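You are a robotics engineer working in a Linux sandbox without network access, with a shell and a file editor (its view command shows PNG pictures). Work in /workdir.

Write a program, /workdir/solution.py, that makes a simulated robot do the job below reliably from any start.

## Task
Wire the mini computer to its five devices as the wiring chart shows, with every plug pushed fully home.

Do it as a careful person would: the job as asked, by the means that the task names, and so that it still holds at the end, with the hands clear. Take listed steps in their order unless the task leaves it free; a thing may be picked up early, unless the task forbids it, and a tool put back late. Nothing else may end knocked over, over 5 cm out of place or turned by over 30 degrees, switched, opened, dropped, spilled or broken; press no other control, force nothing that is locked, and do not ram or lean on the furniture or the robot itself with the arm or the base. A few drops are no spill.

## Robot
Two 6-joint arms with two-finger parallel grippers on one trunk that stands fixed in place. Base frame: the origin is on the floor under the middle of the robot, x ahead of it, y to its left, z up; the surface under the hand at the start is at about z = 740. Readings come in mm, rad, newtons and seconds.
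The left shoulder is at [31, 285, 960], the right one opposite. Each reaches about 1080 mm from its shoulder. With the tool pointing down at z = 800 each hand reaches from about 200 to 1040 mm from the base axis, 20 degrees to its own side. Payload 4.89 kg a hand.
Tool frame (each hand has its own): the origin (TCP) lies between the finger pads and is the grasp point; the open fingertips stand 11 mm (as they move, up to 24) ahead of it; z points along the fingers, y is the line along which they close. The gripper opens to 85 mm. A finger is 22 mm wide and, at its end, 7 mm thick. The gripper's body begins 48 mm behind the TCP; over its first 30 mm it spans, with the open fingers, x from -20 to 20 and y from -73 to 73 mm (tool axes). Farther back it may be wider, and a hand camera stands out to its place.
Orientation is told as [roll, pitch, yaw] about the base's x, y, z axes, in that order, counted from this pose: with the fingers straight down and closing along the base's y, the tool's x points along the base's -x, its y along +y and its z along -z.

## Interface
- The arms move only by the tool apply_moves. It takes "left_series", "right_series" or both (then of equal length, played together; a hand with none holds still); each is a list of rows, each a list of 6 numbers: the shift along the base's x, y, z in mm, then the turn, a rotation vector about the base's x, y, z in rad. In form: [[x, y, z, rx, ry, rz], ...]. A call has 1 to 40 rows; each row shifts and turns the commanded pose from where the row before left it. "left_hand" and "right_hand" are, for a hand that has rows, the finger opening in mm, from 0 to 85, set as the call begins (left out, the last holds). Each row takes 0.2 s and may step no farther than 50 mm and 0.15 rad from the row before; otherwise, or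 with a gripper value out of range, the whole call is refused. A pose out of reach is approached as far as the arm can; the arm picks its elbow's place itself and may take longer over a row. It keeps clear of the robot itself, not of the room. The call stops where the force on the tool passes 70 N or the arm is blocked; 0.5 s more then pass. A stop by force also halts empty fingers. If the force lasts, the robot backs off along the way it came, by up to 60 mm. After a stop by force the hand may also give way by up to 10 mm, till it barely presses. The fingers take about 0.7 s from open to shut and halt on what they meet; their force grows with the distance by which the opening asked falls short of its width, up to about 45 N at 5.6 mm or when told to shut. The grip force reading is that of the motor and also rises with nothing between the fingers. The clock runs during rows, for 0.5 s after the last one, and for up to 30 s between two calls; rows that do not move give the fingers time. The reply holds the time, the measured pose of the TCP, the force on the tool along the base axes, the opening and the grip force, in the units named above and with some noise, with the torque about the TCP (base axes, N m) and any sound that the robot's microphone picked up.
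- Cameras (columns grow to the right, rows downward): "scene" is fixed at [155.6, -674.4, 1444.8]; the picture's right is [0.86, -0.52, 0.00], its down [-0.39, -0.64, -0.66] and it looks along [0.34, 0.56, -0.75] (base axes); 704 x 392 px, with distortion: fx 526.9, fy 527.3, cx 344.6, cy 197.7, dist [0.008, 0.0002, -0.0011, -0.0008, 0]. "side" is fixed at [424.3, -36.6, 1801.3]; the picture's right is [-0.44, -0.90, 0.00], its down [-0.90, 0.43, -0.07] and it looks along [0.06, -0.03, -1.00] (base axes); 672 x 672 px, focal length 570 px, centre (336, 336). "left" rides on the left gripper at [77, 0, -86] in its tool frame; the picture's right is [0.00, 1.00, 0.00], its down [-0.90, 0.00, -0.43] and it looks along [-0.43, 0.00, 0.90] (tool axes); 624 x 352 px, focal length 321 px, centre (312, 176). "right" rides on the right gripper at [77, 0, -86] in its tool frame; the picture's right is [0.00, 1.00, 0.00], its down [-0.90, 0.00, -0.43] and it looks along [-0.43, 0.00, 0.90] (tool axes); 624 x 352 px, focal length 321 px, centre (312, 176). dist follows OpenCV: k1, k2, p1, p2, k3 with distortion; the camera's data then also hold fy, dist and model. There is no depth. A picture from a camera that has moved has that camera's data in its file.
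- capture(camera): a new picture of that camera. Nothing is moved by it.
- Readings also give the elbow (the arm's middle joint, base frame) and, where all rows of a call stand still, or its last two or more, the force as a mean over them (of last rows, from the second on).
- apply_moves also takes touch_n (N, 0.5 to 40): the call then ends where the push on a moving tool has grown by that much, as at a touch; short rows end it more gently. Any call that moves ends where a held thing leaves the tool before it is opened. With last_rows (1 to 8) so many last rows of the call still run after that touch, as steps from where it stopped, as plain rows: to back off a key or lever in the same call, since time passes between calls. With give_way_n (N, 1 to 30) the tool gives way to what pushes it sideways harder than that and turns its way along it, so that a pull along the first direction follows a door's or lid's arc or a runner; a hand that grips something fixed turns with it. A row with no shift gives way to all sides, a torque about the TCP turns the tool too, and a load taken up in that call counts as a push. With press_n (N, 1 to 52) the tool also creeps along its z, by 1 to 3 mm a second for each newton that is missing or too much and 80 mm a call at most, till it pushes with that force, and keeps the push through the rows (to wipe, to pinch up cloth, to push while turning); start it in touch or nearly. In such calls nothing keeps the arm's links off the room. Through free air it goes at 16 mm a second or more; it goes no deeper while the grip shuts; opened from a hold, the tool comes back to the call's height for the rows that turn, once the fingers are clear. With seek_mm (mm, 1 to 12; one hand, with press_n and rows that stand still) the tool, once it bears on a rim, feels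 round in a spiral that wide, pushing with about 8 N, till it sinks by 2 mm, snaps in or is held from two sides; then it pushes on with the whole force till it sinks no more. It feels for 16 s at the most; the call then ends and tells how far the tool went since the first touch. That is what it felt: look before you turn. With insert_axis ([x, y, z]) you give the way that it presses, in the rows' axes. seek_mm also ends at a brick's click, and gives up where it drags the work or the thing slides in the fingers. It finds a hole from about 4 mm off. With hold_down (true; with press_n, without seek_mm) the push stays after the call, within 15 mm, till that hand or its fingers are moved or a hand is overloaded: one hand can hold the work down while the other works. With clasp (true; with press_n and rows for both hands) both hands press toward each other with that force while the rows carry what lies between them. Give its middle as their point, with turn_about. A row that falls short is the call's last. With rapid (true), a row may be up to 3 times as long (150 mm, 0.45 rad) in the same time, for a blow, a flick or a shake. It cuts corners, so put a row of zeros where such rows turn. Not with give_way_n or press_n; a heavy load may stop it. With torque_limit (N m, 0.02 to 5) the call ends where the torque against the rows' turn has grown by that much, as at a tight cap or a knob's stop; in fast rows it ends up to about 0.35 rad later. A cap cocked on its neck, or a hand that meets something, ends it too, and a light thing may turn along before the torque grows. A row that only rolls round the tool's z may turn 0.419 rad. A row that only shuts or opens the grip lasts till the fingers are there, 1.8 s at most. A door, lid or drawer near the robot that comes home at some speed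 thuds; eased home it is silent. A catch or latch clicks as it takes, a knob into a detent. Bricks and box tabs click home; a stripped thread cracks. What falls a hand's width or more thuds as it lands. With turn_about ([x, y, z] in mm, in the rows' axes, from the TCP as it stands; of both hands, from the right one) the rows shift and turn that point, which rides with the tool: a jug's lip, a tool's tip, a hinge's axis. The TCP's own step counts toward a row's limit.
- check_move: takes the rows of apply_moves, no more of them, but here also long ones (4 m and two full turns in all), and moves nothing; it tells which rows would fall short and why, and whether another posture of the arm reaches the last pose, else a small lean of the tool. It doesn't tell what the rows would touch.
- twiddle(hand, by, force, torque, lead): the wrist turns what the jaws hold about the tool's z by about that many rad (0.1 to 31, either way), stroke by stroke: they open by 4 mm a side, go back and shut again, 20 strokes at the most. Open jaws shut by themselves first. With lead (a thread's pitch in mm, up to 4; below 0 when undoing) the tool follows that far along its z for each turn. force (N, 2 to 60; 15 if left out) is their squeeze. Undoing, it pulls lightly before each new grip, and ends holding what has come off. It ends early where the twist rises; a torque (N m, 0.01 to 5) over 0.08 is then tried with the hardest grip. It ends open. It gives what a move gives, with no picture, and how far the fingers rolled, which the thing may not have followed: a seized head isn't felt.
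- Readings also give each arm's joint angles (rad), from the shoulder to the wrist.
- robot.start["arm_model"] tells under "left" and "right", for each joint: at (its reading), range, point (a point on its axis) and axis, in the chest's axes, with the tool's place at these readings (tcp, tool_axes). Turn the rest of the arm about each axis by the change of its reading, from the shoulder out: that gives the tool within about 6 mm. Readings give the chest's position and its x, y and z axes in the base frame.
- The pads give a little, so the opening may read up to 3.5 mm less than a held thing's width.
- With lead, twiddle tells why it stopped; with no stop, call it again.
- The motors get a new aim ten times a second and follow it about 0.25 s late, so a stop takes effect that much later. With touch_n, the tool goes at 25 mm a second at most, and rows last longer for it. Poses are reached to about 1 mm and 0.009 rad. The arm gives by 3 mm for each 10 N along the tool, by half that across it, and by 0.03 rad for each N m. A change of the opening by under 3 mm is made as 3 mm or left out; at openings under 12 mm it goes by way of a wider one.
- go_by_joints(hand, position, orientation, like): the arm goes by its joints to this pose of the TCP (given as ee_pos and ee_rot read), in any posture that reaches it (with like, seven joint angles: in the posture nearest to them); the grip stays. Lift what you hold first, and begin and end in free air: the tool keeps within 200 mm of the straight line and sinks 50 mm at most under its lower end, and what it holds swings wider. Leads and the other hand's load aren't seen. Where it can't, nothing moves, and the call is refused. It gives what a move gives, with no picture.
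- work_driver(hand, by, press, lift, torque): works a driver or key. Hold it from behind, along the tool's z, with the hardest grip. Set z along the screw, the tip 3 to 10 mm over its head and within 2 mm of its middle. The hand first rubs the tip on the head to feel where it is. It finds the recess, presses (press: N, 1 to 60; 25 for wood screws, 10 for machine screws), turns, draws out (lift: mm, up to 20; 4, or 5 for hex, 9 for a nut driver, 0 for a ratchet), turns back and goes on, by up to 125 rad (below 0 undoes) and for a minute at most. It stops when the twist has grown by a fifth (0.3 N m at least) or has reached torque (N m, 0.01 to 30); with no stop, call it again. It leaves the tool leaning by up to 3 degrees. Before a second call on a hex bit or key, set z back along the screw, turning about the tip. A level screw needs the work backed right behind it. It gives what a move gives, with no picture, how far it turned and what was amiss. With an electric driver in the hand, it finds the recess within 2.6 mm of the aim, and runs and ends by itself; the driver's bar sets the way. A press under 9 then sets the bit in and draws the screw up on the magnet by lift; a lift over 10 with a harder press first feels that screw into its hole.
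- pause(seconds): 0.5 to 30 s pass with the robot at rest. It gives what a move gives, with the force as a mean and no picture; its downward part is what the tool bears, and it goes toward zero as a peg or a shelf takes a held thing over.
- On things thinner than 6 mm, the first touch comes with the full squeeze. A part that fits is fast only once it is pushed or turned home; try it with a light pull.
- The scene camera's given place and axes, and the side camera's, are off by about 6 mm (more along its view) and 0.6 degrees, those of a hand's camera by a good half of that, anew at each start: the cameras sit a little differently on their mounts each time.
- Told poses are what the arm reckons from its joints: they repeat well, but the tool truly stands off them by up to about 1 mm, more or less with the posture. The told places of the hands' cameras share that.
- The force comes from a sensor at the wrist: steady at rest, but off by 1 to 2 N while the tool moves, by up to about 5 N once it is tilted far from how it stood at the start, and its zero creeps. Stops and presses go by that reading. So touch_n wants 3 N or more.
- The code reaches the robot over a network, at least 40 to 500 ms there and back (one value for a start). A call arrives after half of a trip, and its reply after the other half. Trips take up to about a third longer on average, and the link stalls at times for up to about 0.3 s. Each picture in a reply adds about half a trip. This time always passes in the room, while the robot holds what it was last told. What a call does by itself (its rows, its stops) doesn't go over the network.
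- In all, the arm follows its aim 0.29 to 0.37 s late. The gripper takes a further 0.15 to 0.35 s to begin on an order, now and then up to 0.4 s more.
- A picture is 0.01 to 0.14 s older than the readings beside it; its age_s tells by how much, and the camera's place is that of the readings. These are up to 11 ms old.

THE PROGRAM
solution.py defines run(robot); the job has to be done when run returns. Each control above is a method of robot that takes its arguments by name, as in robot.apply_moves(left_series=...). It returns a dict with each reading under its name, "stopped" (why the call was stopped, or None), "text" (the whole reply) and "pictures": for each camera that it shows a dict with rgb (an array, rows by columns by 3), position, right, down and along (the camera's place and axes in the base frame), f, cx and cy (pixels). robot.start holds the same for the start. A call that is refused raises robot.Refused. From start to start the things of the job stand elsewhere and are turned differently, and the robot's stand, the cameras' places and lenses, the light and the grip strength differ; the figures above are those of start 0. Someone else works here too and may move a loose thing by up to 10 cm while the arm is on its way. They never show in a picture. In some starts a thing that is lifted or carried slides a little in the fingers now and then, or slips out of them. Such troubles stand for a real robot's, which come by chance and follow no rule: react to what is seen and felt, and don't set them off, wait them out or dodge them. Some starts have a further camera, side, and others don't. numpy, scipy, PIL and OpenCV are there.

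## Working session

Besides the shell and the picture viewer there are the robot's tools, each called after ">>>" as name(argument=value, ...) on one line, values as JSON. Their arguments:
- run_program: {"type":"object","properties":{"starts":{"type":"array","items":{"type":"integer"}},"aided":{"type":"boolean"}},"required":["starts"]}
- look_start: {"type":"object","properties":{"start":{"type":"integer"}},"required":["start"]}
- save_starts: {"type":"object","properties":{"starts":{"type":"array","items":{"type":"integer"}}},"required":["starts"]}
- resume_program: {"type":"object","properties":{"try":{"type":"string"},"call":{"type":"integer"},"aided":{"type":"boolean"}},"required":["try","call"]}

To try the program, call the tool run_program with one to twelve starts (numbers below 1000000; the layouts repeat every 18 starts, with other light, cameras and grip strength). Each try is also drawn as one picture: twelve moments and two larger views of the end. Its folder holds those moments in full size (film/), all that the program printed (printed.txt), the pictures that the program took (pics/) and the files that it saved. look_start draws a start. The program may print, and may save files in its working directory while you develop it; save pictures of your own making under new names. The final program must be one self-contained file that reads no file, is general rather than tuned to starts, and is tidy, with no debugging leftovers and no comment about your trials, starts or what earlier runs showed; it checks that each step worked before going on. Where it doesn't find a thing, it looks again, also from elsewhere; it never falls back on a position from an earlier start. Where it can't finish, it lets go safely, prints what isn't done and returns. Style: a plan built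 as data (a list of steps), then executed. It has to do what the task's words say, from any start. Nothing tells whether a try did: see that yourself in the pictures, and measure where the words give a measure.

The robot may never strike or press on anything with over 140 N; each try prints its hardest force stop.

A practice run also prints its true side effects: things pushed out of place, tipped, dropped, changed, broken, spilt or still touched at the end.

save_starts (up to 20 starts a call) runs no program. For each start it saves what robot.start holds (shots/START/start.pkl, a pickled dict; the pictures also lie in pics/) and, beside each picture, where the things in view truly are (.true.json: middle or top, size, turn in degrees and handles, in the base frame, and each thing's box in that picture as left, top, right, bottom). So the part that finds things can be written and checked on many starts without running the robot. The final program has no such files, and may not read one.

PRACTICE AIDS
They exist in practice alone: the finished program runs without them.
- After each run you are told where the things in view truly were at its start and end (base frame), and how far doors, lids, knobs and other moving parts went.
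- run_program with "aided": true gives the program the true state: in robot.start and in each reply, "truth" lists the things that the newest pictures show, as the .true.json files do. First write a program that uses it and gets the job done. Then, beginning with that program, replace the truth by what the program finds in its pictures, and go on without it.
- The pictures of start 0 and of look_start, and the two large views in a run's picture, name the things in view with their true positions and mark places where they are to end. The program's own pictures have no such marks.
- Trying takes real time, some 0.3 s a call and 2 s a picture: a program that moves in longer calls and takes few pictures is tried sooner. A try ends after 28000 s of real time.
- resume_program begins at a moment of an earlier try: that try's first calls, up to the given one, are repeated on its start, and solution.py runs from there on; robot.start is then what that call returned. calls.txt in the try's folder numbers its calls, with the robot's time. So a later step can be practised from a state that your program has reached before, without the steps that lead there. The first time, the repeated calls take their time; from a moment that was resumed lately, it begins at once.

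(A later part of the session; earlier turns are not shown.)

>>> run_program(starts=[36,39,40,42,43,44,45,46,47,48,51,53], aided=true)

```text
start 36: the program ran to its end; ended at 717 s after 282 calls; force stops 0; side effects: none; picture: runs/012_start36/film.png
truly, at the start (base frame, mm): blue network lead middle [402.0, 221.0, 743.0]; blue network plug middle [520.0, 285.0, 746.0], turned -80.0 degrees; blue network plug middle [535.0, 203.0, 746.0], turned -80.0 degrees; black power lead middle [449.0, 122.0, 743.0]; black power plug middle [580.0, 143.0, 746.0], turned -99.0 degrees; black power plug middle [566.0, 60.0, 746.0], turned -99.0 degrees; white disk lead middle [472.0, -12.0, 742.0]; white disk plug middle [604.0, -3.0, 745.0], turned -104.0 degrees; white disk plug middle [583.0, -84.0, 745.0], turned -104.0 degrees; red screen lead middle [412.0, -124.0, 743.0]; red screen plug middle [540.0, -155.0, 746.0], turned -122.0 degrees; red screen plug middle [496.0, -226.0, 746.0], turned -122.0 degrees; green sound lead middle [389.0, -420.0, 742.0]; green sound plug middle [474.0, -316.0, 745.0], turned -58.0 degrees; green sound plug middle [519.0, -387.0, 745.0], turned -58.0 degrees; wiring chart middle [914.0, -60.0, 943.0], turned -90.0 degrees
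truly, at the end (base frame, mm): blue network lead middle [526.0, 91.0, 758.0]; blue network plug middle [642.0, 205.0, 774.0], turned -90.0 degrees; blue network plug middle [642.0, -20.0, 774.0], turned -90.0 degrees; black power lead middle [517.0, 60.0, 754.0]; black power plug middle [641.0, 110.0, 774.0], turned -90.0 degrees; black power plug middle [641.0, 20.0, 774.0], turned -90.0 degrees; white disk lead middle [518.0, -191.0, 755.0]; white disk plug middle [640.0, -140.0, 774.0], turned -90.0 degrees; white disk plug middle [641.0, -220.0, 774.0], turned -90.0 degrees; red screen lead middle [551.0, -225.0, 756.0]; red screen plug middle [640.0, -60.0, 774.0], turned -90.0 degrees; red screen plug middle [641.0, -390.0, 774.0], turned -90.0 degrees; green sound lead middle [524.0, -204.0, 758.0]; green sound plug middle [643.0, -100.0, 774.0], turned -90.0 degrees; green sound plug middle [643.0, -310.0, 774.0], turned -90.0 degrees
0 setbacks; 1 lays; 10 probes; [282] All ten plugs are home. [282] real 705 sim 687.7 716.8

start 39: the program ran to its end; ended at 772 s after 330 calls; force stops 0; side effects: none; picture: runs/012_start39/film.png
truly, at the start (base frame, mm): blue network lead middle [416.0, 197.0, 743.0]; blue network plug middle [514.0, 288.0, 746.0], turned -65.0 degrees; blue network plug middle [549.0, 212.0, 746.0], turned -65.0 degrees; black power lead middle [421.0, 46.0, 744.0]; black power plug middle [549.0, 67.0, 746.0], turned -101.0 degrees; black power plug middle [540.0, -18.0, 746.0], turned -101.0 degrees; white disk lead middle [472.0, -17.0, 742.0]; white disk plug middle [600.0, 14.0, 745.0], turned -95.0 degrees; white disk plug middle [593.0, -70.0, 745.0], turned -95.0 degrees; red screen lead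 middle [422.0, -122.0, 743.0]; red screen plug middle [554.0, -130.0, 746.0], turned -112.0 degrees; red screen plug middle [522.0, -208.0, 746.0], turned -112.0 degrees; green sound lead middle [417.0, -316.0, 742.0]; green sound plug middle [548.0, -284.0, 745.0], turned -94.0 degrees; green sound plug middle [542.0, -367.0, 745.0], turned -94.0 degrees; wiring chart middle [914.0, -10.0, 943.0], turned -90.0 degrees
truly, at the end (base frame, mm): blue network lead middle [526.0, 141.0, 757.0]; blue network plug middle [642.0, 255.0, 774.0], turned -90.0 degrees; blue network plug middle [642.0, 30.0, 774.0], turned -90.0 degrees; black power lead middle [523.0, 88.0, 754.0]; black power plug middle [641.0, 160.0, 774.0], turned -90.0 degrees; black power plug middle [641.0, 70.0, 774.0], turned -90.0 degrees; white disk lead middle [566.0, -55.0, 759.0]; white disk plug middle [640.0, -89.0, 774.0], turned -91.0 degrees; white disk plug middle [640.0, -169.0, 774.0], turned -91.0 degrees; red screen lead middle [557.0, -161.0, 765.0]; red screen plug middle [640.0, -10.0, 774.0], turned -90.0 degrees; red screen plug middle [640.0, -339.0, 773.0], turned -93.0 degrees; green sound lead middle [524.0, -152.0, 757.0]; green sound plug middle [643.0, -50.0, 774.0], turned -90.0 degrees; green sound plug middle [643.0, -260.0, 774.0], turned -90.0 degrees
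4 setbacks; 2 lays; 10 probes; [330] All ten plugs are home. [330] real 979 sim 746.1 772.2

start 40: the program ran to its end; ended at 915 s after 444 calls; force stops 0; side effects: none; picture: runs/012_start40/film.png
truly, at the start (base frame, mm): blue network lead middle [354.0, 148.0, 743.0]; blue network plug middle [462.0, 228.0, 746.0], turned -72.0 degrees; blue network plug middle [488.0, 148.0, 746.0], turned -72.0 degrees; black power lead middle [266.0, -31.0, 742.0]; black power plug middle [391.0, 12.0, 746.0], turned -90.0 degrees; black power plug middle [392.0, -72.0, 746.0], turned -90.0 degrees; white disk lead middle [374.0, -31.0, 744.0]; white disk plug middle [494.0, 18.0, 745.0], turned -86.0 degrees; white disk plug middle [500.0, -66.0, 745.0], turned -86.0 degrees; red screen lead middle [378.0, -189.0, 743.0]; red screen plug middle [498.0, -138.0, 746.0], turned -86.0 degrees; red screen plug middle [503.0, -221.0, 746.0], turned -86.0 degrees; green sound lead middle [279.0, -301.0, 742.0]; green sound plug middle [393.0, -230.0, 745.0], turned -76.0 degrees; green sound plug middle [413.0, -311.0, 745.0], turned -76.0 degrees; wiring chart middle [813.0, -56.0, 943.0], turned -90.0 degrees
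truly, at the end (base frame, mm): blue network lead middle [426.0, 91.0, 758.0]; blue network plug middle [542.0, 205.0, 774.0], turned -90.0 degrees; blue network plug middle [542.0, -20.0, 774.0], turned -90.0 degrees; black power lead middle [418.0, 75.0, 754.0]; black power plug middle [541.0, 110.0, 774.0], turned -90.0 degrees; black power plug middle [541.0, 20.0, 774.0], turned -90.0 degrees; white disk lead middle [430.0, -137.0, 757.0]; white disk plug middle [540.0, -140.0, 774.0], turned -90.0 degrees; white disk plug middle [540.0, -220.0, 774.0], turned -90.0 degrees; red screen lead middle [471.0, -215.0, 771.0]; red screen plug middle [540.0, -60.0, 774.0], turned -89.0 degrees; red screen plug middle [540.0, -390.0, 774.0], turned -90.0 degrees; green sound lead middle [431.0, -222.0, 757.0]; green sound plug middle [543.0, -100.0, 774.0], turned -90.0 degrees; green sound plug middle [540.0, -310.0, 773.0], turned -90.0 degrees
5 setbacks; 4 lays; 10 probes; [444] Not done: green lead at the speaker [444] real 1100 sim 877.8 914.6

start 42: the program ran to its end; ended at 605 s after 294 calls; force stops 0; side effects: none; picture: runs/012_start42/film.png
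truly, at the start (base frame, mm): blue network lead middle [260.0, 202.0, 742.0]; blue network plug middle [365.0, 290.0, 746.0], turned -67.0 degrees; blue network plug middle [390.0, 209.0, 746.0], turned -65.0 degrees; black power lead middle [373.0, 110.0, 742.0]; black power plug middle [481.0, 175.0, 746.0], turned -71.0 degrees; black power plug middle [509.0, 96.0, 746.0], turned -71.0 degrees; white disk lead middle [307.0, 13.0, 742.0]; white disk plug middle [427.0, 69.0, 745.0], turned -84.0 degrees; white disk plug middle [436.0, -14.0, 745.0], turned -84.0 degrees; red screen lead middle [337.0, -98.0, 743.0]; red screen plug middle [470.0, -99.0, 746.0], turned -109.0 degrees; red screen plug middle [443.0, -178.0, 746.0], turned -109.0 degrees; green sound lead middle [349.0, -262.0, 742.0]; green sound plug middle [477.0, -220.0, 745.0], turned -90.0 degrees; green sound plug middle [477.0, -304.0, 745.0], turned -90.0 degrees; wiring chart middle [814.0, -10.0, 943.0], turned -90.0 degrees
truly, at the end (base frame, mm): blue network lead middle [426.0, 141.0, 758.0]; blue network plug middle [542.0, 255.0, 774.0], turned -90.0 degrees; blue network plug middle [542.0, 30.0, 774.0], turned -90.0 degrees; black power lead middle [419.0, 131.0, 754.0]; black power plug middle [541.0, 160.0, 774.0], turned -90.0 degrees; black power plug middle [541.0, 70.0, 774.0], turned -90.0 degrees; white disk lead middle [425.0, -95.0, 756.0]; white disk plug middle [540.0, -90.0, 774.0], turned -90.0 degrees; white disk plug middle [541.0, -170.0, 774.0], turned -90.0 degrees; red screen lead middle [452.0, -169.0, 760.0]; red screen plug middle [540.0, -10.0, 774.0], turned -90.0 degrees; red screen plug middle [541.0, -339.0, 774.0], turned -90.0 degrees;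 green sound lead middle [428.0, -172.0, 757.0]; green sound plug middle [543.0, -50.0, 774.0], turned -89.0 degrees; green sound plug middle [543.0, -260.0, 773.0], turned -90.0 degrees
1 setbacks; 1 lays; 10 probes; [294] All ten plugs are home. [294] real 672 sim 581.8 604.7

start 43: the program ran to its end; ended at 675 s after 312 calls; force stops 0; side effects: none; picture: runs/012_start43/film.png
truly, at the start (base frame, mm): blue network lead middle [347.0, 158.0, 743.0]; blue network plug middle [458.0, 233.0, 746.0], turned -74.0 degrees; blue network plug middle [481.0, 152.0, 746.0], turned -74.0 degrees; black power lead middle [430.0, 128.0, 746.0]; black power plug middle [559.0, 123.0, 746.0], turned -111.0 degrees; black power plug middle [529.0, 44.0, 746.0], turned -111.0 degrees; white disk lead middle [361.0, -92.0, 742.0]; white disk plug middle [487.0, -51.0, 745.0], turned -91.0 degrees; white disk plug middle [486.0, -135.0, 745.0], turned -91.0 degrees; red screen lead middle [359.0, -237.0, 743.0]; red screen plug middle [474.0, -177.0, 746.0], turned -79.0 degrees; red screen plug middle [490.0, -249.0, 746.0], turned -80.0 degrees; green sound lead middle [360.0, -271.0, 744.0]; green sound plug middle [494.0, -307.0, 745.0], turned -111.0 degrees; green sound plug middle [439.0, -373.0, 745.0], turned -128.0 degrees; wiring chart middle [864.0, -60.0, 943.0], turned -90.0 degrees
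truly, at the end (base frame, mm): blue network lead middle [476.0, 94.0, 757.0]; blue network plug middle [592.0, 205.0, 774.0], turned -90.0 degrees; blue network plug middle [592.0, -20.0, 774.0], turned -90.0 degrees; black power lead middle [474.0, 82.0, 760.0]; black power plug middle [591.0, 110.0, 774.0], turned -90.0 degrees; black power plug middle [591.0, 20.0, 774.0], turned -90.0 degrees; white disk lead middle [468.0, -189.0, 755.0]; white disk plug middle [590.0, -140.0, 774.0], turned -90.0 degrees; white disk plug middle [590.0, -220.0, 774.0], turned -90.0 degrees; red screen lead middle [501.0, -225.0, 755.0]; red screen plug middle [590.0, -60.0, 774.0], turned -89.0 degrees; red screen plug middle [590.0, -390.0, 774.0], turned -91.0 degrees; green sound lead middle [474.0, -204.0, 758.0]; green sound plug middle [593.0, -100.0, 774.0], turned -90.0 degrees; green sound plug middle [593.0, -310.0, 773.0], turned -90.0 degrees
3 setbacks; 1 lays; 10 probes; [312] All ten plugs are home. [312] real 714 sim 651.1 674.8

start 44: the program ran to its end; ended at 758 s after 333 calls; force stops 0; side effects: none; picture: runs/012_start44/film.png
truly, at the start (base frame, mm): blue network lead middle [279.0, 263.0, 743.0]; blue network plug middle [395.0, 329.0, 746.0], turned -79.0 degrees; blue network plug middle [412.0, 247.0, 746.0], turned -79.0 degrees; black power lead middle [326.0, 99.0, 743.0]; black power plug middle [447.0, 152.0, 746.0], turned -85.0 degrees; black power plug middle [454.0, 68.0, 746.0], turned -85.0 degrees; white disk lead middle [356.0, -102.0, 742.0]; white disk plug middle [469.0, -33.0, 745.0], turned -77.0 degrees; white disk plug middle [488.0, -115.0, 745.0], turned -77.0 degrees; red screen lead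 middle [278.0, -89.0, 743.0]; red screen plug middle [386.0, -12.0, 746.0], turned -73.0 degrees; red screen plug middle [411.0, -93.0, 746.0], turned -73.0 degrees; green sound lead middle [295.0, -351.0, 742.0]; green sound plug middle [368.0, -238.0, 745.0], turned -51.0 degrees; green sound plug middle [421.0, -304.0, 745.0], turned -51.0 degrees; wiring chart middle [814.0, -10.0, 943.0], turned -90.0 degrees
truly, at the end (base frame, mm): blue network lead middle [426.0, 142.0, 757.0]; blue network plug middle [542.0, 255.0, 774.0], turned -90.0 degrees; blue network plug middle [542.0, 31.0, 774.0], turned -91.0 degrees; black power lead middle [418.0, 126.0, 754.0]; black power plug middle [541.0, 160.0, 774.0], turned -90.0 degrees; black power plug middle [541.0, 70.0, 774.0], turned -90.0 degrees; white disk lead middle [418.0, -141.0, 753.0]; white disk plug middle [540.0, -90.0, 773.0], turned -90.0 degrees; white disk plug middle [540.0, -170.0, 774.0], turned -90.0 degrees; red screen lead middle [450.0, -175.0, 759.0]; red screen plug middle [540.0, -10.0, 774.0], turned -89.0 degrees; red screen plug middle [541.0, -339.0, 774.0], turned -91.0 degrees; green sound lead middle [424.0, -153.0, 757.0]; green sound plug middle [543.0, -50.0, 774.0], turned -90.0 degrees; green sound plug middle [543.0, -260.0, 773.0], turned -90.0 degrees
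1 setbacks; 4 lays; 10 probes; [333] All ten plugs are home. [333] real 787 sim 732.2 758.2

start 45: the program ran to its end; ended at 727 s after 306 calls; force stops 0; side effects: none; picture: runs/012_start45/film.png
truly, at the start (base frame, mm): blue network lead middle [276.0, 210.0, 739.0]; blue network plug middle [409.0, 208.0, 746.0], turned -109.0 degrees; blue network plug middle [383.0, 129.0, 747.0], turned -110.0 degrees; black power lead middle [409.0, 143.0, 743.0]; black power plug middle [540.0, 160.0, 746.0], turned -101.0 degrees; black power plug middle [524.0, 77.0, 746.0], turned -101.0 degrees; white disk lead middle [426.0, -14.0, 742.0]; white disk plug middle [549.0, 35.0, 745.0], turned -87.0 degrees; white disk plug middle [554.0, -49.0, 745.0], turned -87.0 degrees; red screen lead middle [406.0, -68.0, 743.0]; red screen plug middle [522.0, -7.0, 746.0], turned -81.0 degrees; red screen plug middle [537.0, -90.0, 746.0], turned -80.0 degrees; green sound lead middle [430.0, -238.0, 742.0]; green sound plug middle [563.0, -260.0, 745.0], turned -118.0 degrees; green sound plug middle [524.0, -334.0, 745.0], turned -118.0 degrees; wiring chart middle [864.0, -10.0, 943.0], turned -90.0 degrees
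truly, at the end (base frame, mm): blue network lead middle [476.0, 141.0, 758.0]; blue network plug middle [592.0, 255.0, 774.0], turned -90.0 degrees; blue network plug middle [592.0, 30.0, 774.0], turned -90.0 degrees; black power lead middle [468.0, 126.0, 754.0]; black power plug middle [591.0, 160.0, 774.0], turned -90.0 degrees; black power plug middle [591.0, 70.0, 774.0], turned -90.0 degrees; white disk lead middle [467.0, -127.0, 755.0]; white disk plug middle [590.0, -90.0, 774.0], turned -90.0 degrees; white disk plug middle [590.0, -170.0, 774.0], turned -90.0 degrees; red screen lead middle [500.0, -171.0, 760.0]; red screen plug middle [590.0, -10.0, 774.0], turned -89.0 degrees; red screen plug middle [590.0, -340.0, 774.0], turned -91.0 degrees; green sound lead middle [476.0, -163.0, 758.0]; green sound plug middle [593.0, -50.0, 774.0], turned -90.0 degrees; green sound plug middle [593.0, -260.0, 774.0], turned -90.0 degrees
1 setbacks; 2 lays; 10 probes; [306] All ten plugs are home. [306] real 786 sim 699.1 726.8

start 46: the program ran to its end; ended at 700 s after 297 calls; force stops 0; side effects: none; picture: runs/012_start46/film.png
truly, at the start (base frame, mm): blue network lead middle [368.0, 350.0, 743.0]; blue network plug middle [498.0, 381.0, 746.0], turned -95.0 degrees; blue network plug middle [491.0, 297.0, 746.0], turned -95.0 degrees; black power lead middle [338.0, 149.0, 743.0]; black power plug middle [468.0, 171.0, 746.0], turned -99.0 degrees; black power plug middle [455.0, 88.0, 746.0], turned -99.0 degrees; white disk lead middle [353.0, 5.0, 742.0]; white disk plug middle [482.0, 36.0, 745.0], turned -94.0 degrees; white disk plug middle [473.0, -47.0, 745.0], turned -94.0 degrees; red screen lead middle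 [275.0, -112.0, 742.0]; red screen plug middle [397.0, -118.0, 746.0], turned -109.0 degrees; red screen plug middle [393.0, -177.0, 746.0], turned -115.0 degrees; green sound lead middle [291.0, -278.0, 742.0]; green sound plug middle [426.0, -274.0, 745.0], turned -107.0 degrees; green sound plug middle [402.0, -355.0, 745.0], turned -107.0 degrees; wiring chart middle [814.0, -10.0, 943.0], turned -90.0 degrees
truly, at the end (base frame, mm): blue network lead middle [426.0, 141.0, 758.0]; blue network plug middle [542.0, 255.0, 774.0], turned -90.0 degrees; blue network plug middle [542.0, 30.0, 774.0], turned -90.0 degrees; black power lead middle [417.0, 110.0, 754.0]; black power plug middle [540.0, 160.0, 773.0], turned -90.0 degrees; black power plug middle [541.0, 70.0, 774.0], turned -90.0 degrees; white disk lead middle [418.0, -141.0, 755.0]; white disk plug middle [540.0, -90.0, 774.0], turned -90.0 degrees; white disk plug middle [540.0, -170.0, 774.0], turned -90.0 degrees; red screen lead middle [451.0, -174.0, 755.0]; red screen plug middle [540.0, -10.0, 774.0], turned -90.0 degrees; red screen plug middle [541.0, -340.0, 774.0], turned -90.0 degrees; green sound lead middle [424.0, -153.0, 758.0]; green sound plug middle [543.0, -50.0, 774.0], turned -90.0 degrees; green sound plug middle [543.0, -260.0, 774.0], turned -90.0 degrees
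0 setbacks; 2 lays; 10 probes; [297] All ten plugs are home. [297] real 717 sim 673.2 700.0

start 47: the program ran to its end; ended at 1110 s after 468 calls; force stops 0; side effects: none; picture: runs/012_start47/film.png
truly, at the start (base frame, mm): blue network lead middle [322.0, 333.0, 743.0]; blue network plug middle [455.0, 346.0, 746.0], turned -103.0 degrees; blue network plug middle [437.0, 264.0, 746.0], turned -103.0 degrees; black power lead middle [329.0, 224.0, 743.0]; black power plug middle [461.0, 215.0, 746.0], turned -112.0 degrees; black power plug middle [429.0, 138.0, 746.0], turned -112.0 degrees; white disk lead middle [364.0, 26.0, 747.0]; white disk plug middle [489.0, 49.0, 745.0], turned -97.0 degrees; white disk plug middle [478.0, -34.0, 745.0], turned -97.0 degrees; red screen lead middle [280.0, -3.0, 742.0]; red screen plug middle [399.0, 55.0, 746.0], turned -83.0 degrees; red screen plug middle [409.0, -29.0, 746.0], turned -83.0 degrees; green sound lead middle [368.0, -278.0, 742.0]; green sound plug middle [502.0, -269.0, 745.0], turned -104.0 degrees; green sound plug middle [482.0, -350.0, 745.0], turned -104.0 degrees; wiring chart middle [814.0, 40.0, 943.0], turned -90.0 degrees
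truly, at the end (base frame, mm): blue network lead middle [426.0, 191.0, 758.0]; blue network plug middle [542.0, 305.0, 774.0], turned -90.0 degrees; blue network plug middle [542.0, 80.0, 774.0], turned -90.0 degrees; black power lead middle [417.0, 160.0, 754.0]; black power plug middle [541.0, 210.0, 774.0], turned -90.0 degrees; black power plug middle [541.0, 120.0, 774.0], turned -90.0 degrees; white disk lead middle [433.0, -57.0, 758.0]; white disk plug middle [540.0, -40.0, 774.0], turned -90.0 degrees; white disk plug middle [540.0, -120.0, 774.0], turned -90.0 degrees; red screen lead middle [448.0, -125.0, 759.0]; red screen plug middle [540.0, 39.0, 774.0], turned -86.0 degrees; red screen plug middle [540.0, -289.0, 774.0], turned -94.0 degrees; green sound lead middle [430.0, -128.0, 759.0]; green sound plug middle [543.0, 0.0, 774.0], turned -89.0 degrees; green sound plug middle [543.0, -210.0, 774.0], turned -90.0 degrees
5 setbacks; 8 lays; 10 probes; [468] All ten plugs are home. [468] real 1284 sim 1081.3 1109.7

start 48: the program ran to its end; ended at 1720 s after 880 calls; force stops 2, the hardest at 116 N; side effects: none; picture: runs/012_start48/film.png
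truly, at the start (base frame, mm): blue network lead middle [263.0, 188.0, 743.0]; blue network plug middle [381.0, 274.0, 746.0], turned -68.0 degrees; blue network plug middle [385.0, 184.0, 746.0], turned -64.0 degrees; black power lead middle [345.0, 163.0, 743.0]; black power plug middle [473.0, 227.0, 746.0], turned -80.0 degrees; black power plug middle [464.0, 146.0, 746.0], turned -77.0 degrees; white disk lead middle [357.0, 72.0, 743.0]; white disk plug middle [479.0, 90.0, 745.0], turned -102.0 degrees; white disk plug middle [481.0, 7.0, 745.0], turned -103.0 degrees; red screen lead middle [308.0, -22.0, 743.0]; red screen plug middle [437.0, -50.0, 746.0], turned -121.0 degrees; red screen plug middle [394.0, -122.0, 746.0], turned -121.0 degrees; green sound lead middle [336.0, -177.0, 742.0]; green sound plug middle [471.0, -181.0, 745.0], turned -110.0 degrees; green sound plug middle [442.0, -260.0, 745.0], turned -110.0 degrees; wiring chart middle [814.0, 40.0, 943.0], turned -90.0 degrees
truly, at the end (base frame, mm): blue network lead middle [426.0, 192.0, 757.0]; blue network plug middle [542.0, 305.0, 774.0], turned -90.0 degrees; blue network plug middle [542.0, 80.0, 774.0], turned -90.0 degrees; black power lead middle [419.0, 137.0, 757.0]; black power plug middle [540.0, 211.0, 774.0], turned -93.0 degrees; black power plug middle [508.0, -2.0, 752.0], turned -147.0 degrees; white disk lead middle [430.0, -63.0, 755.0]; white disk plug middle [540.0, -40.0, 775.0], turned 90.0 degrees; white disk plug middle [540.0, -119.0, 774.0], turned 89.0 degrees; red screen lead middle [451.0, -121.0, 756.0]; red screen plug middle [540.0, 40.0, 774.0], turned -90.0 degrees; red screen plug middle [540.0, -289.0, 774.0], turned -91.0 degrees;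 green sound lead middle [441.0, -100.0, 774.0]; green sound plug middle [543.0, 0.0, 774.0], turned -89.0 degrees; green sound plug middle [543.0, -210.0, 774.0], turned -90.0 degrees
31 setbacks; 10 lays; 17 probes; [880] Not done: black lead at the computer, green lead at the computer [880] real 2109 sim 1673.8 1720.0

start 51: the program ran to its end; ended at 807 s after 347 calls; force stops 0; side effects: none; picture: runs/012_start51/film.png
truly, at the start (base frame, mm): blue network lead middle [360.0, 292.0, 742.0]; blue network plug middle [488.0, 334.0, 746.0], turned -90.0 degrees; blue network plug middle [488.0, 250.0, 746.0], turned -90.0 degrees; black power lead middle [351.0, 131.0, 742.0]; black power plug middle [482.0, 189.0, 746.0], turned -83.0 degrees; black power plug middle [469.0, 78.0, 746.0], turned -92.0 degrees; white disk lead middle [481.0, 70.0, 742.0]; white disk plug middle [605.0, 107.0, 745.0], turned -93.0 degrees; white disk plug middle [607.0, 23.0, 745.0], turned -93.0 degrees; red screen lead middle [441.0, -105.0, 743.0]; red screen plug middle [549.0, -29.0, 746.0], turned -73.0 degrees; red screen plug middle [573.0, -110.0, 746.0], turned -73.0 degrees; green sound lead middle [429.0, -234.0, 742.0]; green sound plug middle [549.0, -172.0, 745.0], turned -81.0 degrees; green sound plug middle [562.0, -255.0, 745.0], turned -81.0 degrees
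truly, at the end (base frame, mm): blue network lead middle [526.0, 241.0, 756.0]; blue network plug middle [642.0, 355.0, 773.0], turned -90.0 degrees; blue network plug middle [642.0, 130.0, 774.0], turned -90.0 degrees; black power lead middle [517.0, 215.0, 755.0]; black power plug middle [641.0, 260.0, 774.0], turned -90.0 degrees; black power plug middle [641.0, 170.0, 774.0], turned -90.0 degrees; white disk lead middle [518.0, -16.0, 754.0]; white disk plug middle [640.0, 10.0, 774.0], turned -90.0 degrees; white disk plug middle [640.0, -70.0, 774.0], turned -90.0 degrees; red screen lead middle [549.0, -77.0, 758.0]; red screen plug middle [640.0, 89.0, 773.0], turned -88.0 degrees; red screen plug middle [640.0, -240.0, 774.0], turned -91.0 degrees; green sound lead middle [524.0, -56.0, 757.0]; green sound plug middle [643.0, 50.0, 774.0], turned -90.0 degrees; green sound plug middle [643.0, -160.0, 774.0], turned -90.0 degrees
4 setbacks; 3 lays; 10 probes; [347] All ten plugs are home. [347] real 892 sim 779.4 807.3

start 53: the program ran to its end; ended at 583 s after 271 calls; force stops 0; side effects: none; picture: runs/012_start53/film.png
truly, at the start (base frame, mm): blue network lead middle [332.0, 370.0, 743.0]; blue network plug middle [465.0, 389.0, 746.0], turned -100.0 degrees; blue network plug middle [450.0, 306.0, 746.0], turned -100.0 degrees; black power lead middle [335.0, 140.0, 743.0]; black power plug middle [411.0, 247.0, 746.0], turned -54.0 degrees; black power plug middle [461.0, 181.0, 746.0], turned -55.0 degrees; white disk lead middle [315.0, 64.0, 744.0]; white disk plug middle [447.0, 80.0, 745.0], turned -101.0 degrees; white disk plug middle [429.0, 5.0, 745.0], turned -97.0 degrees; red screen lead middle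 [380.0, -115.0, 743.0]; red screen plug middle [497.0, -52.0, 746.0], turned -80.0 degrees; red screen plug middle [511.0, -134.0, 746.0], turned -80.0 degrees; green sound lead middle [343.0, -271.0, 742.0]; green sound plug middle [473.0, -235.0, 745.0], turned -93.0 degrees; green sound plug middle [469.0, -319.0, 745.0], turned -93.0 degrees; wiring chart middle [814.0, 40.0, 943.0], turned -90.0 degrees
truly, at the end (base frame, mm): blue network lead middle [426.0, 191.0, 758.0]; blue network plug middle [542.0, 305.0, 774.0], turned -90.0 degrees; blue network plug middle [542.0, 80.0, 774.0], turned -90.0 degrees; black power lead middle [417.0, 160.0, 754.0]; black power plug middle [540.0, 210.0, 773.0], turned -90.0 degrees; black power plug middle [540.0, 120.0, 773.0], turned -90.0 degrees; white disk lead middle [423.0, -49.0, 755.0]; white disk plug middle [540.0, -40.0, 774.0], turned -90.0 degrees; white disk plug middle [540.0, -120.0, 774.0], turned -90.0 degrees; red screen lead middle [451.0, -119.0, 758.0]; red screen plug middle [540.0, 40.0, 774.0], turned -90.0 degrees; red screen plug middle [540.0, -289.0, 774.0], turned -92.0 degrees; green sound lead middle [430.0, -125.0, 757.0]; green sound plug middle [543.0, 0.0, 774.0], turned -89.0 degrees; green sound plug middle [543.0, -210.0, 773.0], turned -90.0 degrees
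0 setbacks; 0 lays; 10 probes; [271] All ten plugs are home. [271] real 660 sim 558.4 582.8
```

```bash
cd /workdir; f(){ cut -c1-175 runs/012_start$1/log.txt | grep -v "press again\|press 28.*True\|^\[[0-9]*\]    seat (.*score 0.[6-9]" | sed 's/stopped in row \([0-9]*\) ([a-z]* hand)/r\1/; s/: the force on the tool changed.*/ touch/'; }; f 48 | sed -n 5,175p
```

```text
[50]   survey [<red [ 394.  -122.6  745.7] -31deg 0.94>, <red [437.6 -49.9 745.7] -29deg 0.93>]
[52]    inspect <red [ 394.3 -122.7  745.7] -31deg 0.96> clutter [0, 4, 0, 0, 0, 0, 0]
[53]    grip 0 tilt 15.0 turn 0.0
[55]    short 0.14
[56]    opening 20.8
[58]       true-believed [-0.7 -0.5  0.4] yaw -1.0 tilt 90 open 20.8
[61]    probe [0. 0.] 2.87 > 4.9 False
[68] seated (red, 'screen')
[70]   survey [<red [446.4 -52.6 745.7] 43deg 0.94>]
[72]    inspect <red [445.9 -52.5 745.7] 43deg 0.95> clutter [0, 0, 0, 0, 0, 0, 0]
[73]    grip 0 tilt 15.0 turn 0.0
[75]    short 0.24
[76]    opening 21.2
[78]       true-believed [ 0.8 -0.2  0.9] yaw 0.0 tilt 90 open 21.2
[81]    probe [0. 0.] -0.07 > 1.31 False
[88] seated (red, 'computer')
[90]   survey [<white [483.    6.  745.2] -12deg 0.82>, <white [480.   88.9 745.2] -11deg 0.80>]
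[92]    inspect <white [482.9   5.8 745.2] -12deg 0.86> clutter [59, 64, 0, 0, 0, 0, 0]
[93]    grip 2 tilt 0.0 turn 0.0
[95]    short 0.06
[96]    opening 6.0
[97]    lay ready <white [422.6  27.8 745.2] -5deg 1.00> lift 6
[103]   survey [<white [480.4  89.1 745.2] -10deg 0.81>, <white [421.3  27.1 745.2] -3deg 0.78>]
[105]    inspect <white [421.2  26.9 745.2] -4deg 0.81> clutter [0, 11, 0, 0, 0, 0, 0]
[106]    grip 0 tilt 15.0 turn 0.0
[108]    short -0.36
[109]    opening 16.8
[111]       true-believed [-0.2 -0.3  0.6] yaw 0.0 tilt 90 open 16.8
[114]    probe [0. 0.] 2.7 > 5.21 False
[121] seated (white, 'disk')
[123]   survey [<white [480.9  91.6 745.2] -9deg 0.89>]
[125]    inspect <white [481.   90.8 745.2] -10deg 0.92> clutter [0, 48, 54, 66]
[126]    grip 0 tilt 15.0 turn 0.0
[128]    short 0.54
[129]    opening 16.8
[131]       true-believed [-1.8 -0.2  0. ] yaw 0.0 tilt 90 open 16.8
[134]    probe [0. 0.] 1.79 > 5.06 False
[141] seated (white, 'computer')
[143]   survey [<green [ 440.  -260.2  745.2] -21deg 0.93>, <green [ 468.4 -180.7  745.2] -20deg 0.92>]
[145]    inspect <green [ 468.4 -181.1  745.2] -20deg 0.94> clutter [0, 0, 3, 47, 68, 35, 0]
[146]    grip 0 tilt 15.0 turn 0.0
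[148]    short 0.84
[149]    opening 10.8
[151]       true-believed [-0.5  0.   0.5] yaw 1.0 tilt 90 open 10.8
[154]    probe [0. 0.] 5.66 > 10.03 False
[165]    press 28 502.9 False
[166]    press 50 510.5 False
[171] setback: not home (green, 'computer')
[173]   survey [<green [ 447.  -268.9  745.2] -33deg 0.93>]
[175]    inspect <green [ 447.  -268.7  745.2] -33deg 0.94> clutter [0, 0, 0, 0, 0, 0, 0]
[176]    grip 0 tilt 15.0 turn 0.0
[178]    short 0.14
[179]    opening 10.8
[181]       true-believed [0.1 0.5 0.6] yaw 0.0 tilt 90 open 10.8
[184]    probe [0. 0.] 4.36 > 9.36 False
[191] seated (green, 'speaker')
[194]   survey [<black [473.7 226.8 745.6] 25deg 0.81>, <black [514.6 -29.5 745.6] -180deg 0.63>]
[196]    inspect <black [474.1 227.5 745.6] 26deg 0.87> clutter [0, 0, 0, 0, 0, 14, 43]
[197]    grip 0 tilt 15.0 turn 0.0
[199]    short -0.52
[200]    opening 12.0
[202]       true-believed [-1.5 -0.3  0.3] yaw 0.0 tilt 90 open 12.0
[205]    probe [0. 0.] 5.66 > 9.85 True
[211] seated (black, 'power supply')
[213]   survey [<black [417.4 164.4 745.6] 22deg 0.61>]
[215]    inspect <black [417.6 164.6 745.6] 23deg 0.60> clutter [205, 114, 111, 108, 87, 80, 80]
[216]    grip 5 tilt 0.0 turn -15.0
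[218]    short 0.69
[219]    opening 3.2
[220]    lay ready <black [374.8 184.8 745.6] 9deg 1.00> lift 6
[226]   survey [<black [519.3 -32.9 745.6] -26deg 0.65>]
[228]    inspect <black [518.9 -30.2 745.6] -26deg 0.84> clutter [50, 89, 94, 110, 108, 113, 47]
[229]    grip 0 tilt 15.0 turn 0.0
[231]       stop: pick<handle_plug r9 touch
[231]    short 27.98
[231] black lead: something is in the fingers' way
[235]   survey [<black [519.  -33.  745.6] -25deg 0.67>]
[237]    inspect <black [518.2 -30.1 745.6] -25deg 0.83> clutter [53, 94, 98, 114, 102, 107, 35]
[238]    grip 0 tilt 15.0 turn 0.0
[240]       stop: pick<handle_plug r9 touch
[240]    short 28.08
[240] black lead: something is in the fingers' way
[244]   survey [<black [518.6 -32.5 745.6] -26deg 0.69>]
[246]    inspect <black [518.1 -30.2 745.6] -25deg 0.83> clutter [57, 96, 101, 115, 99, 102, 35]
[247]    grip 6 tilt 0.0 turn -9.0
[249]       stop: pick<handle_plug r14 touch
[249]    short 4.49
[250]    opening 2.8
[251]    lay ready <black [486.9  72.9 745.6] -10deg 1.00> lift 6
[252]       stop: carry<lay_ready r11 touch
[253]       stop: lay_ready<handle_plug r3 touch
[255]       stop: let_go<lay_ready r8 touch
[257]       stop: let_go<lay_ready r3 touch
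[261]   survey [<black [376.2  77.4 745.6] -19deg 0.52>]
[263]    inspect <black [391.2  71.4 745.6] -15deg 0.51> clutter [58, 0, 0, 0, 0, 0, 0]
[264]    grip 1 tilt 0.0 turn 0.0
[266]    short 0.69
[267]    opening 3.2
[268]    lay ready <black [366.9 104.8 745.6] -6deg 1.00> lift 6
[274]   survey [<black [455.2  13.4 745.6] -51deg 0.75>]
[276]    inspect <black [455.4  15.2 745.6] -50deg 0.80> clutter [54, 0, 16, 34, 43, 74, 55]
[277]    grip 2 tilt 0.0 turn 0.0
[279]    short 0.09
[280]    opening 3.2
[281]    lay ready <black [462.9  88.9 745.6] -20deg 1.00> lift 50
[282]       stop: carry<lay_ready r9 touch
[283]       stop: lay_ready<handle_plug r18 touch
[287]   survey [<black [457.6  32.2 745.6] -39deg 0.76>]
[289]    inspect <black [463.2  31.4 745.6] -34deg 0.84> clutter [80, 7, 3, 20, 30, 63, 52]
[290]    grip 3 tilt 0.0 turn 0.0
[292]       stop: pick<handle_plug r14 touch
[292]    short 1.59
[293]    opening 3.2
[294]    lay ready <black [462.9  88.9 745.6] -14deg 1.00> lift 6
[295]       stop: carry<lay_ready r6 touch
[296]       stop: lay_ready<handle_plug r2 touch
[298]       stop: let_go<lay_ready r9 touch
[300]       stop: let_go<lay_ready r3 touch
[303]       stop: travel<__init__ r7: the force on the tool passed its limit at 116 N (the readings are from after the
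[304]   survey []
[305]       stop: travel<__init__ r4: the force on the tool passed its limit at 96 N (the readings are from after the 
[305]        heard: pop
[306]   survey []
[307]        heard: pop
[308]   survey []
[310]   survey [<black [371.9 176.2 745.6] -157deg 0.66>]
[312]    inspect <black [370.3 175.7 745.6] -154deg 0.53> clutter [184, 25, 3, 0, 0, 0, 0]
[313]    grip 4 tilt 0.0 turn 168.0
[315]    short 0.49
[316]    opening 2.4
[317]    lay ready <black [406.8 208.9 745.6] -80deg 1.00> lift 6
[318]       stop: carry<lay_ready r6 touch
[323]   survey []
[325]   survey [<black [387.9 175.4 745.6] 1deg 0.53>]
[327] black lead: the plug is not where it was
[329]   survey []
[331]   survey [<black [387.9 175.4 745.6] 0deg 0.54>]
[333] black lead: the plug is not where it was
[335]   survey []
[337]   survey [<black [388.  175.6 745.6] 1deg 0.54>]
[339] black lead: the plug is not where it was
[341]   survey [<blue [381.6 167.  746.1] -4deg 0.91>, <blue [380.  273.9 746.1] 10deg 0.90>]
[343]    inspect <blue [382.4 167.2 746.1] -4deg 0.96> clutter [5, 74, 34, 0, 0, 0, 0]
[344]    grip 0 tilt 15.0 turn 0.0
[346]    short -0.62
[347]    opening 14.8
[349]       true-believed [-1.1  0.3  0.8] yaw 0.0 tilt 90 open 14.8
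[352]    probe [0. 0.] 5.46 > 10.26 False
[359] seated (blue, 'computer')
[361]   survey [<blue [387.3 277.9 746.1] 54deg 0.89>]
[363]    inspect <blue [387.7 277.9 746.1] 54deg 0.93> clutter [0, 0, 0, 0, 0, 0, 0]
[364]    grip 0 tilt 15.0 turn 0.0
[366]    short -0.02
[367]    opening 15.2
[369]       true-believed [-1.  -0.4  1. ] yaw 0.0 tilt 90 open 14.8
[372]    probe [0. 0.] 4.82 > 9.07 False
[379] seated (blue, 'router')
[381]    seat (black, 'computer') gap -6.0 off 8.0 score 0.0
[383]    seat (black, 'computer') gap -6.0 off -12.0 score 0.07
[400]    press 28 501.2 False
[401]    press 50 501.7 False
[410]    seat (white, 'computer') gap -1.67 off -10.0 score 0.0
[412]    seat (white, 'computer') gap 4.0 off -11.33 score 0.0
[414]    seat (white, 'disk') gap 17.22 off 8.67 score 0.0
[416]    seat (white, 'disk') gap 7.89 off 9.0 score 0.0
[418]   survey [<white [480.7 -63.4 745.2] -69deg 0.83>, <white [453.  -17.5 745.2] -40deg 0.76>]
[420]    inspect <white [479.6 -63.3 745.2] -70deg 0.86> clutter [0, 9]
[421]    grip 0 tilt 15.0 turn 0.0
[423]    short 0.04
[424]    opening 16.8
[426]       true-believed [-30.9  -0.1   0.7] yaw 180.0 tilt 88 open 17.2
```

```bash
cd /workdir && ls && ls src dev runs && wc -l src/*.py && cat dev/build.sh && cat src/a_head.py
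```

```text
__pycache__
dev
pics
runs
shots
solution.py
src
src_v2
start0
tmp
dev:
base.py
build.sh
cam.py
final.py
insp.py
mont.py
runlib.py
show.py
tail.py
testplug.py

runs:
002_start0
003_start0
004_start0
005_start0
006_start0
007_start18
007_start19
007_start20
007_start21
007_start22
007_start23
008_start0
009_start0
010_start1
010_start11
010_start13
010_start14
010_start16
010_start17
010_start2
010_start4
010_start5
010_start7
010_start8
010_start9
011_start14
011_start5
012_start36
012_start39
012_start40
012_start42
012_start43
012_start44
012_start45
012_start46
012_start47
012_start48
012_start51
012_start53

src:
a_head.py
b_plugs.py
c2_survey.py
c_hand.py
d_row.py
e_wire.py
f_plan.py
  190 src/a_head.py
  117 src/b_plugs.py
   56 src/c2_survey.py
  130 src/c_hand.py
  144 src/d_row.py
  197 src/e_wire.py
  148 src/f_plan.py
  982 total
#!/bin/bash
cd /workdir
cat src/a_head.py src/b_plugs.py src/c_hand.py src/c2_survey.py src/d_row.py src/e_wire.py src/f_plan.py > solution.py
if [ "$1" = final ]; then sed -i '/# DEV$/d' solution.py; else cat dev/tail.py $1 >> solution.py; fi
python3 -m py_compile solution.py && wc -l solution.py
"""Wire the mini computer to its five devices.

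Lengths are in mm, angles in rad, forces in N; places are in the base frame.
The hand cameras find the sockets and are calibrated on them. Then the plan's
steps are carried out: each finds a plug, picks it up and pushes it home.
"""
from dataclasses import dataclass

import cv2
import numpy as np
from scipy.optimize import least_squares
from scipy.spatial.transform import Rotation

deg = np.radians
UP = np.array([0.0, 0.0, 1.0])


# ---------------------------------------------------------------- the things

@dataclass(frozen=True)
class Lead:
    """One line of the wiring chart, with the shape of its plugs and sockets."""
    colour: str
    port: str
    device: str
    width: float      # of the plug's body
    height: float
    round: bool
    pin: float        # length of the metal tip
    hole: tuple       # width and height of the socket
    frame: tuple      # colour of the frame printed round both sockets
    case: tuple       # colour of the device's front

    def __repr__(self):
        return self.colour


WHITE_CASE, BLACK_CASE = (225, 225, 222), (48, 48, 50)
CHART = (
    Lead("black", "POWER", "power supply", 12, 12, True, 10, (6.5, 6.5), (235, 170, 45), BLACK_CASE),
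    Lead("blue", "NETWORK", "router", 15, 13, False, 13, (13, 9), (55, 100, 185), WHITE_CASE),
    Lead("red", "SCREEN", "screen", 21, 12, False, 9, (15.3, 5.6), (195, 55, 50), BLACK_CASE),
    Lead("green", "SOUND", "speaker", 11, 11, True, 14, (4.6, 4.6), (55, 155, 75), (62, 115, 68)),
    Lead("white", "DISK", "disk", 17, 11, False, 9, (13.2, 5.6), (250, 250, 250), (48, 64, 108)),
)
COMPUTER = "computer"
PORT_PITCH = 40.0         # the computer's sockets stand in the chart's order, left to right
FRAME = (30.0, 26.0)
SOCKET_HEIGHT = 34.0      # above the table
TABLE_GUESS = 740.0
BODY, RELIEF, CORD = 28.0, 10.0, 4.0   # lengths of a plug's body and strain relief; the cord's thickness


def heading(yaw):
    return np.array([np.cos(yaw), np.sin(yaw), 0.0])


def leftward(yaw):
    return np.array([-np.sin(yaw), np.cos(yaw), 0.0])


def wrap(angle):
    return (angle + np.pi) % (2 * np.pi) - np.pi


# ---------------------------------------------------------------- pictures

class View:
    """A hand camera's picture. mount corrects the camera's told place and turn, in its own axes."""

    def __init__(self, picture, mount=np.zeros(6)):
        self.picture = picture
        told = np.array([picture[k] for k in ("right", "down", "along")], float)
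        self.position = np.array(picture["position"], float) + mount[:3] @ told
        self.axes = Rotation.from_rotvec(mount[3:]).as_matrix() @ told
        self.focal = np.array([picture["f"], picture.get("fy", picture["f"])])
        self.centre = np.array([picture["cx"], picture["cy"]]) - 0.5
        self.size = np.array([picture["rgb"].shape[1], self.centre[1] + 0.15 * self.focal[1]])   # up to the open fingers

    def project(self, points):
        local = (np.asarray(points) - self.position) @ self.axes.T
        return local[..., :2] / np.maximum(local[..., 2:], 1.0) * self.focal + self.centre

    def ray(self, pixel):
        return np.append((np.asarray(pixel) - self.centre) / self.focal, 1.0) @ self.axes

    def sample(self, points, image=None):
        """The picture's values at a grid of points in the room."""
        pixels = self.project(points).astype(np.float32)
        image = self.picture["rgb"] if image is None else image
        return cv2.remap(image, pixels[..., 0], pixels[..., 1], cv2.INTER_LINEAR, borderMode=cv2.BORDER_REPLICATE)

    def shows(self, points, margin=2):
        pixels = self.project(points)
        return np.all((pixels > margin) & (pixels < self.size - margin), axis=-1)


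def logs(rgb):
    """Logarithms of the colours: in these, light and colour cast are only offsets."""
    return np.log(np.asarray(rgb, np.float32) + 8)


def ticks(half, scale):
    count = int(round(half * scale))
    return np.arange(-count, count + 1) / scale


def grid(centre, across, down, half_width, half_height, scale):
    """Points of a flat patch, as rows and columns, at scale points a millimetre."""
    u, v = np.meshgrid(ticks(half_width, scale), ticks(half_height, scale))
    return centre + u[..., None] * across + v[..., None] * down


def peak(score):
    """The highest value of a map and its offset (column, row) from the map's middle, to a part of a cell."""
    row, column = np.unravel_index(np.argmax(score), score.shape)
    offset = []
    for line, at in ((score[row], column), (score[:, column], row)):
        fraction = 0.0
        if 0 < at < len(line) - 1:
            fraction = 0.5 * (line[at + 1] - line[at - 1]) / max(2 * line[at] - line[at - 1] - line[at + 1], 1e-9)
        offset.append(at + fraction - (len(line) - 1) / 2)
    return float(score[row, column]), np.array(offset)


def box_distance(u, v, width, height, radius):
    """Signed distance from the outline of a rounded rectangle."""
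    a, b = np.abs(u) - width / 2 + radius, np.abs(v) - height / 2 + radius
    return np.hypot(np.maximum(a, 0), np.maximum(b, 0)) + np.minimum(np.maximum(a, b), 0) - radius


# ---------------------------------------------------------------- finding the sockets

def port_offset(lead):
    """How far to the left of the computer's middle the lead's socket lies."""
    return ((len(CHART) - 1) / 2 - CHART.index(lead)) * PORT_PITCH


def detail(rgb, scale):
    """What is left of a patch without its shading."""
    image = logs(rgb)
    return image - cv2.GaussianBlur(image, (0, 0), 4 * scale)


def draw_front(case, sockets, scale, blur):
    """How a front with these sockets, given as (lead, offset to the left), looks."""
    fine = 4
    half_width = max(abs(offset) for _, offset in sockets) + FRAME[0] / 2 + 2
    u, v = np.meshgrid(ticks(half_width, fine), ticks(FRAME[1] / 2 + 2, fine))
    image = np.zeros(u.shape + (3,), np.float32) + case
    for lead, offset in sockets:
        image[np.abs(box_distance(u + offset, v, *FRAME, 2.0)) < 0.75] = lead.frame
        hole = box_distance(u + offset, v, *lead.hole, lead.hole[0] / 2 if lead.round else 0.1)
        image[hole < 0.7] = 150
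        image[hole < 0] = 42
    step = int(fine / scale)
    return detail(cv2.GaussianBlur(image, (0, 0), blur * fine)[::step, ::step], scale)


def match_front(view, pattern, centre, yaw, reach, scale):
    """Scores for a pattern lying on the upright plane through centre, within reach (sideways, up) of it."""
    half = (np.array(pattern.shape[1::-1]) - 1) / 2 / scale + reach
    points = grid(centre, -leftward(yaw), -UP, *half, scale)
    score = cv2.matchTemplate(detail(view.sample(points), scale), pattern, cv2.TM_CCOEFF_NORMED)
    seen = cv2.erode(view.shows(points).astype(np.uint8), np.ones(pattern.shape[:2], np.uint8), anchor=(0, 0))
    score, offset = peak(np.nan_to_num(score) * seen[:score.shape[0], :score.shape[1]])
    return score, centre - (leftward(yaw) * offset[0] + UP * offset[1]) / scale


def find_computer(view):
    """Score, middle and heading of the computer's row of sockets, searched at all distances ahead."""
    pattern = draw_front(WHITE_CASE, [(lead, port_offset(lead)) for lead in CHART], 1, 1.2)

    def best(centres, yaws, reach):
        return max((match_front(view, pattern, centre, yaw, reach, 1) + (yaw,) for centre in centres for yaw in yaws),
                   key=lambda found: found[0])

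    below = np.append(view.position[:2], TABLE_GUESS + SOCKET_HEIGHT)
    _, centre, yaw = best([below + [x, 0, 0] for x in range(120, 520, 10)], deg([-24, -16, -8, 0, 8, 16, 24]), (300, 12))
    for step, turn in ((5, deg(3)), (2, deg(1))):
        score, centre, yaw = best([centre + heading(yaw) * step * k for k in range(-3, 4)],
                                  yaw + turn * np.arange(-2, 3), (16, 16))
    return score, centre, yaw


def find_socket(view, lead, device, centre, yaw, reach):
    """Score and place of one socket near centre."""
    scale = 2
    pattern = draw_front(WHITE_CASE if device == COMPUTER else lead.case, [(lead, 0)], scale, 0.7)
    return match_front(view, pattern, centre, yaw, reach, scale)
```

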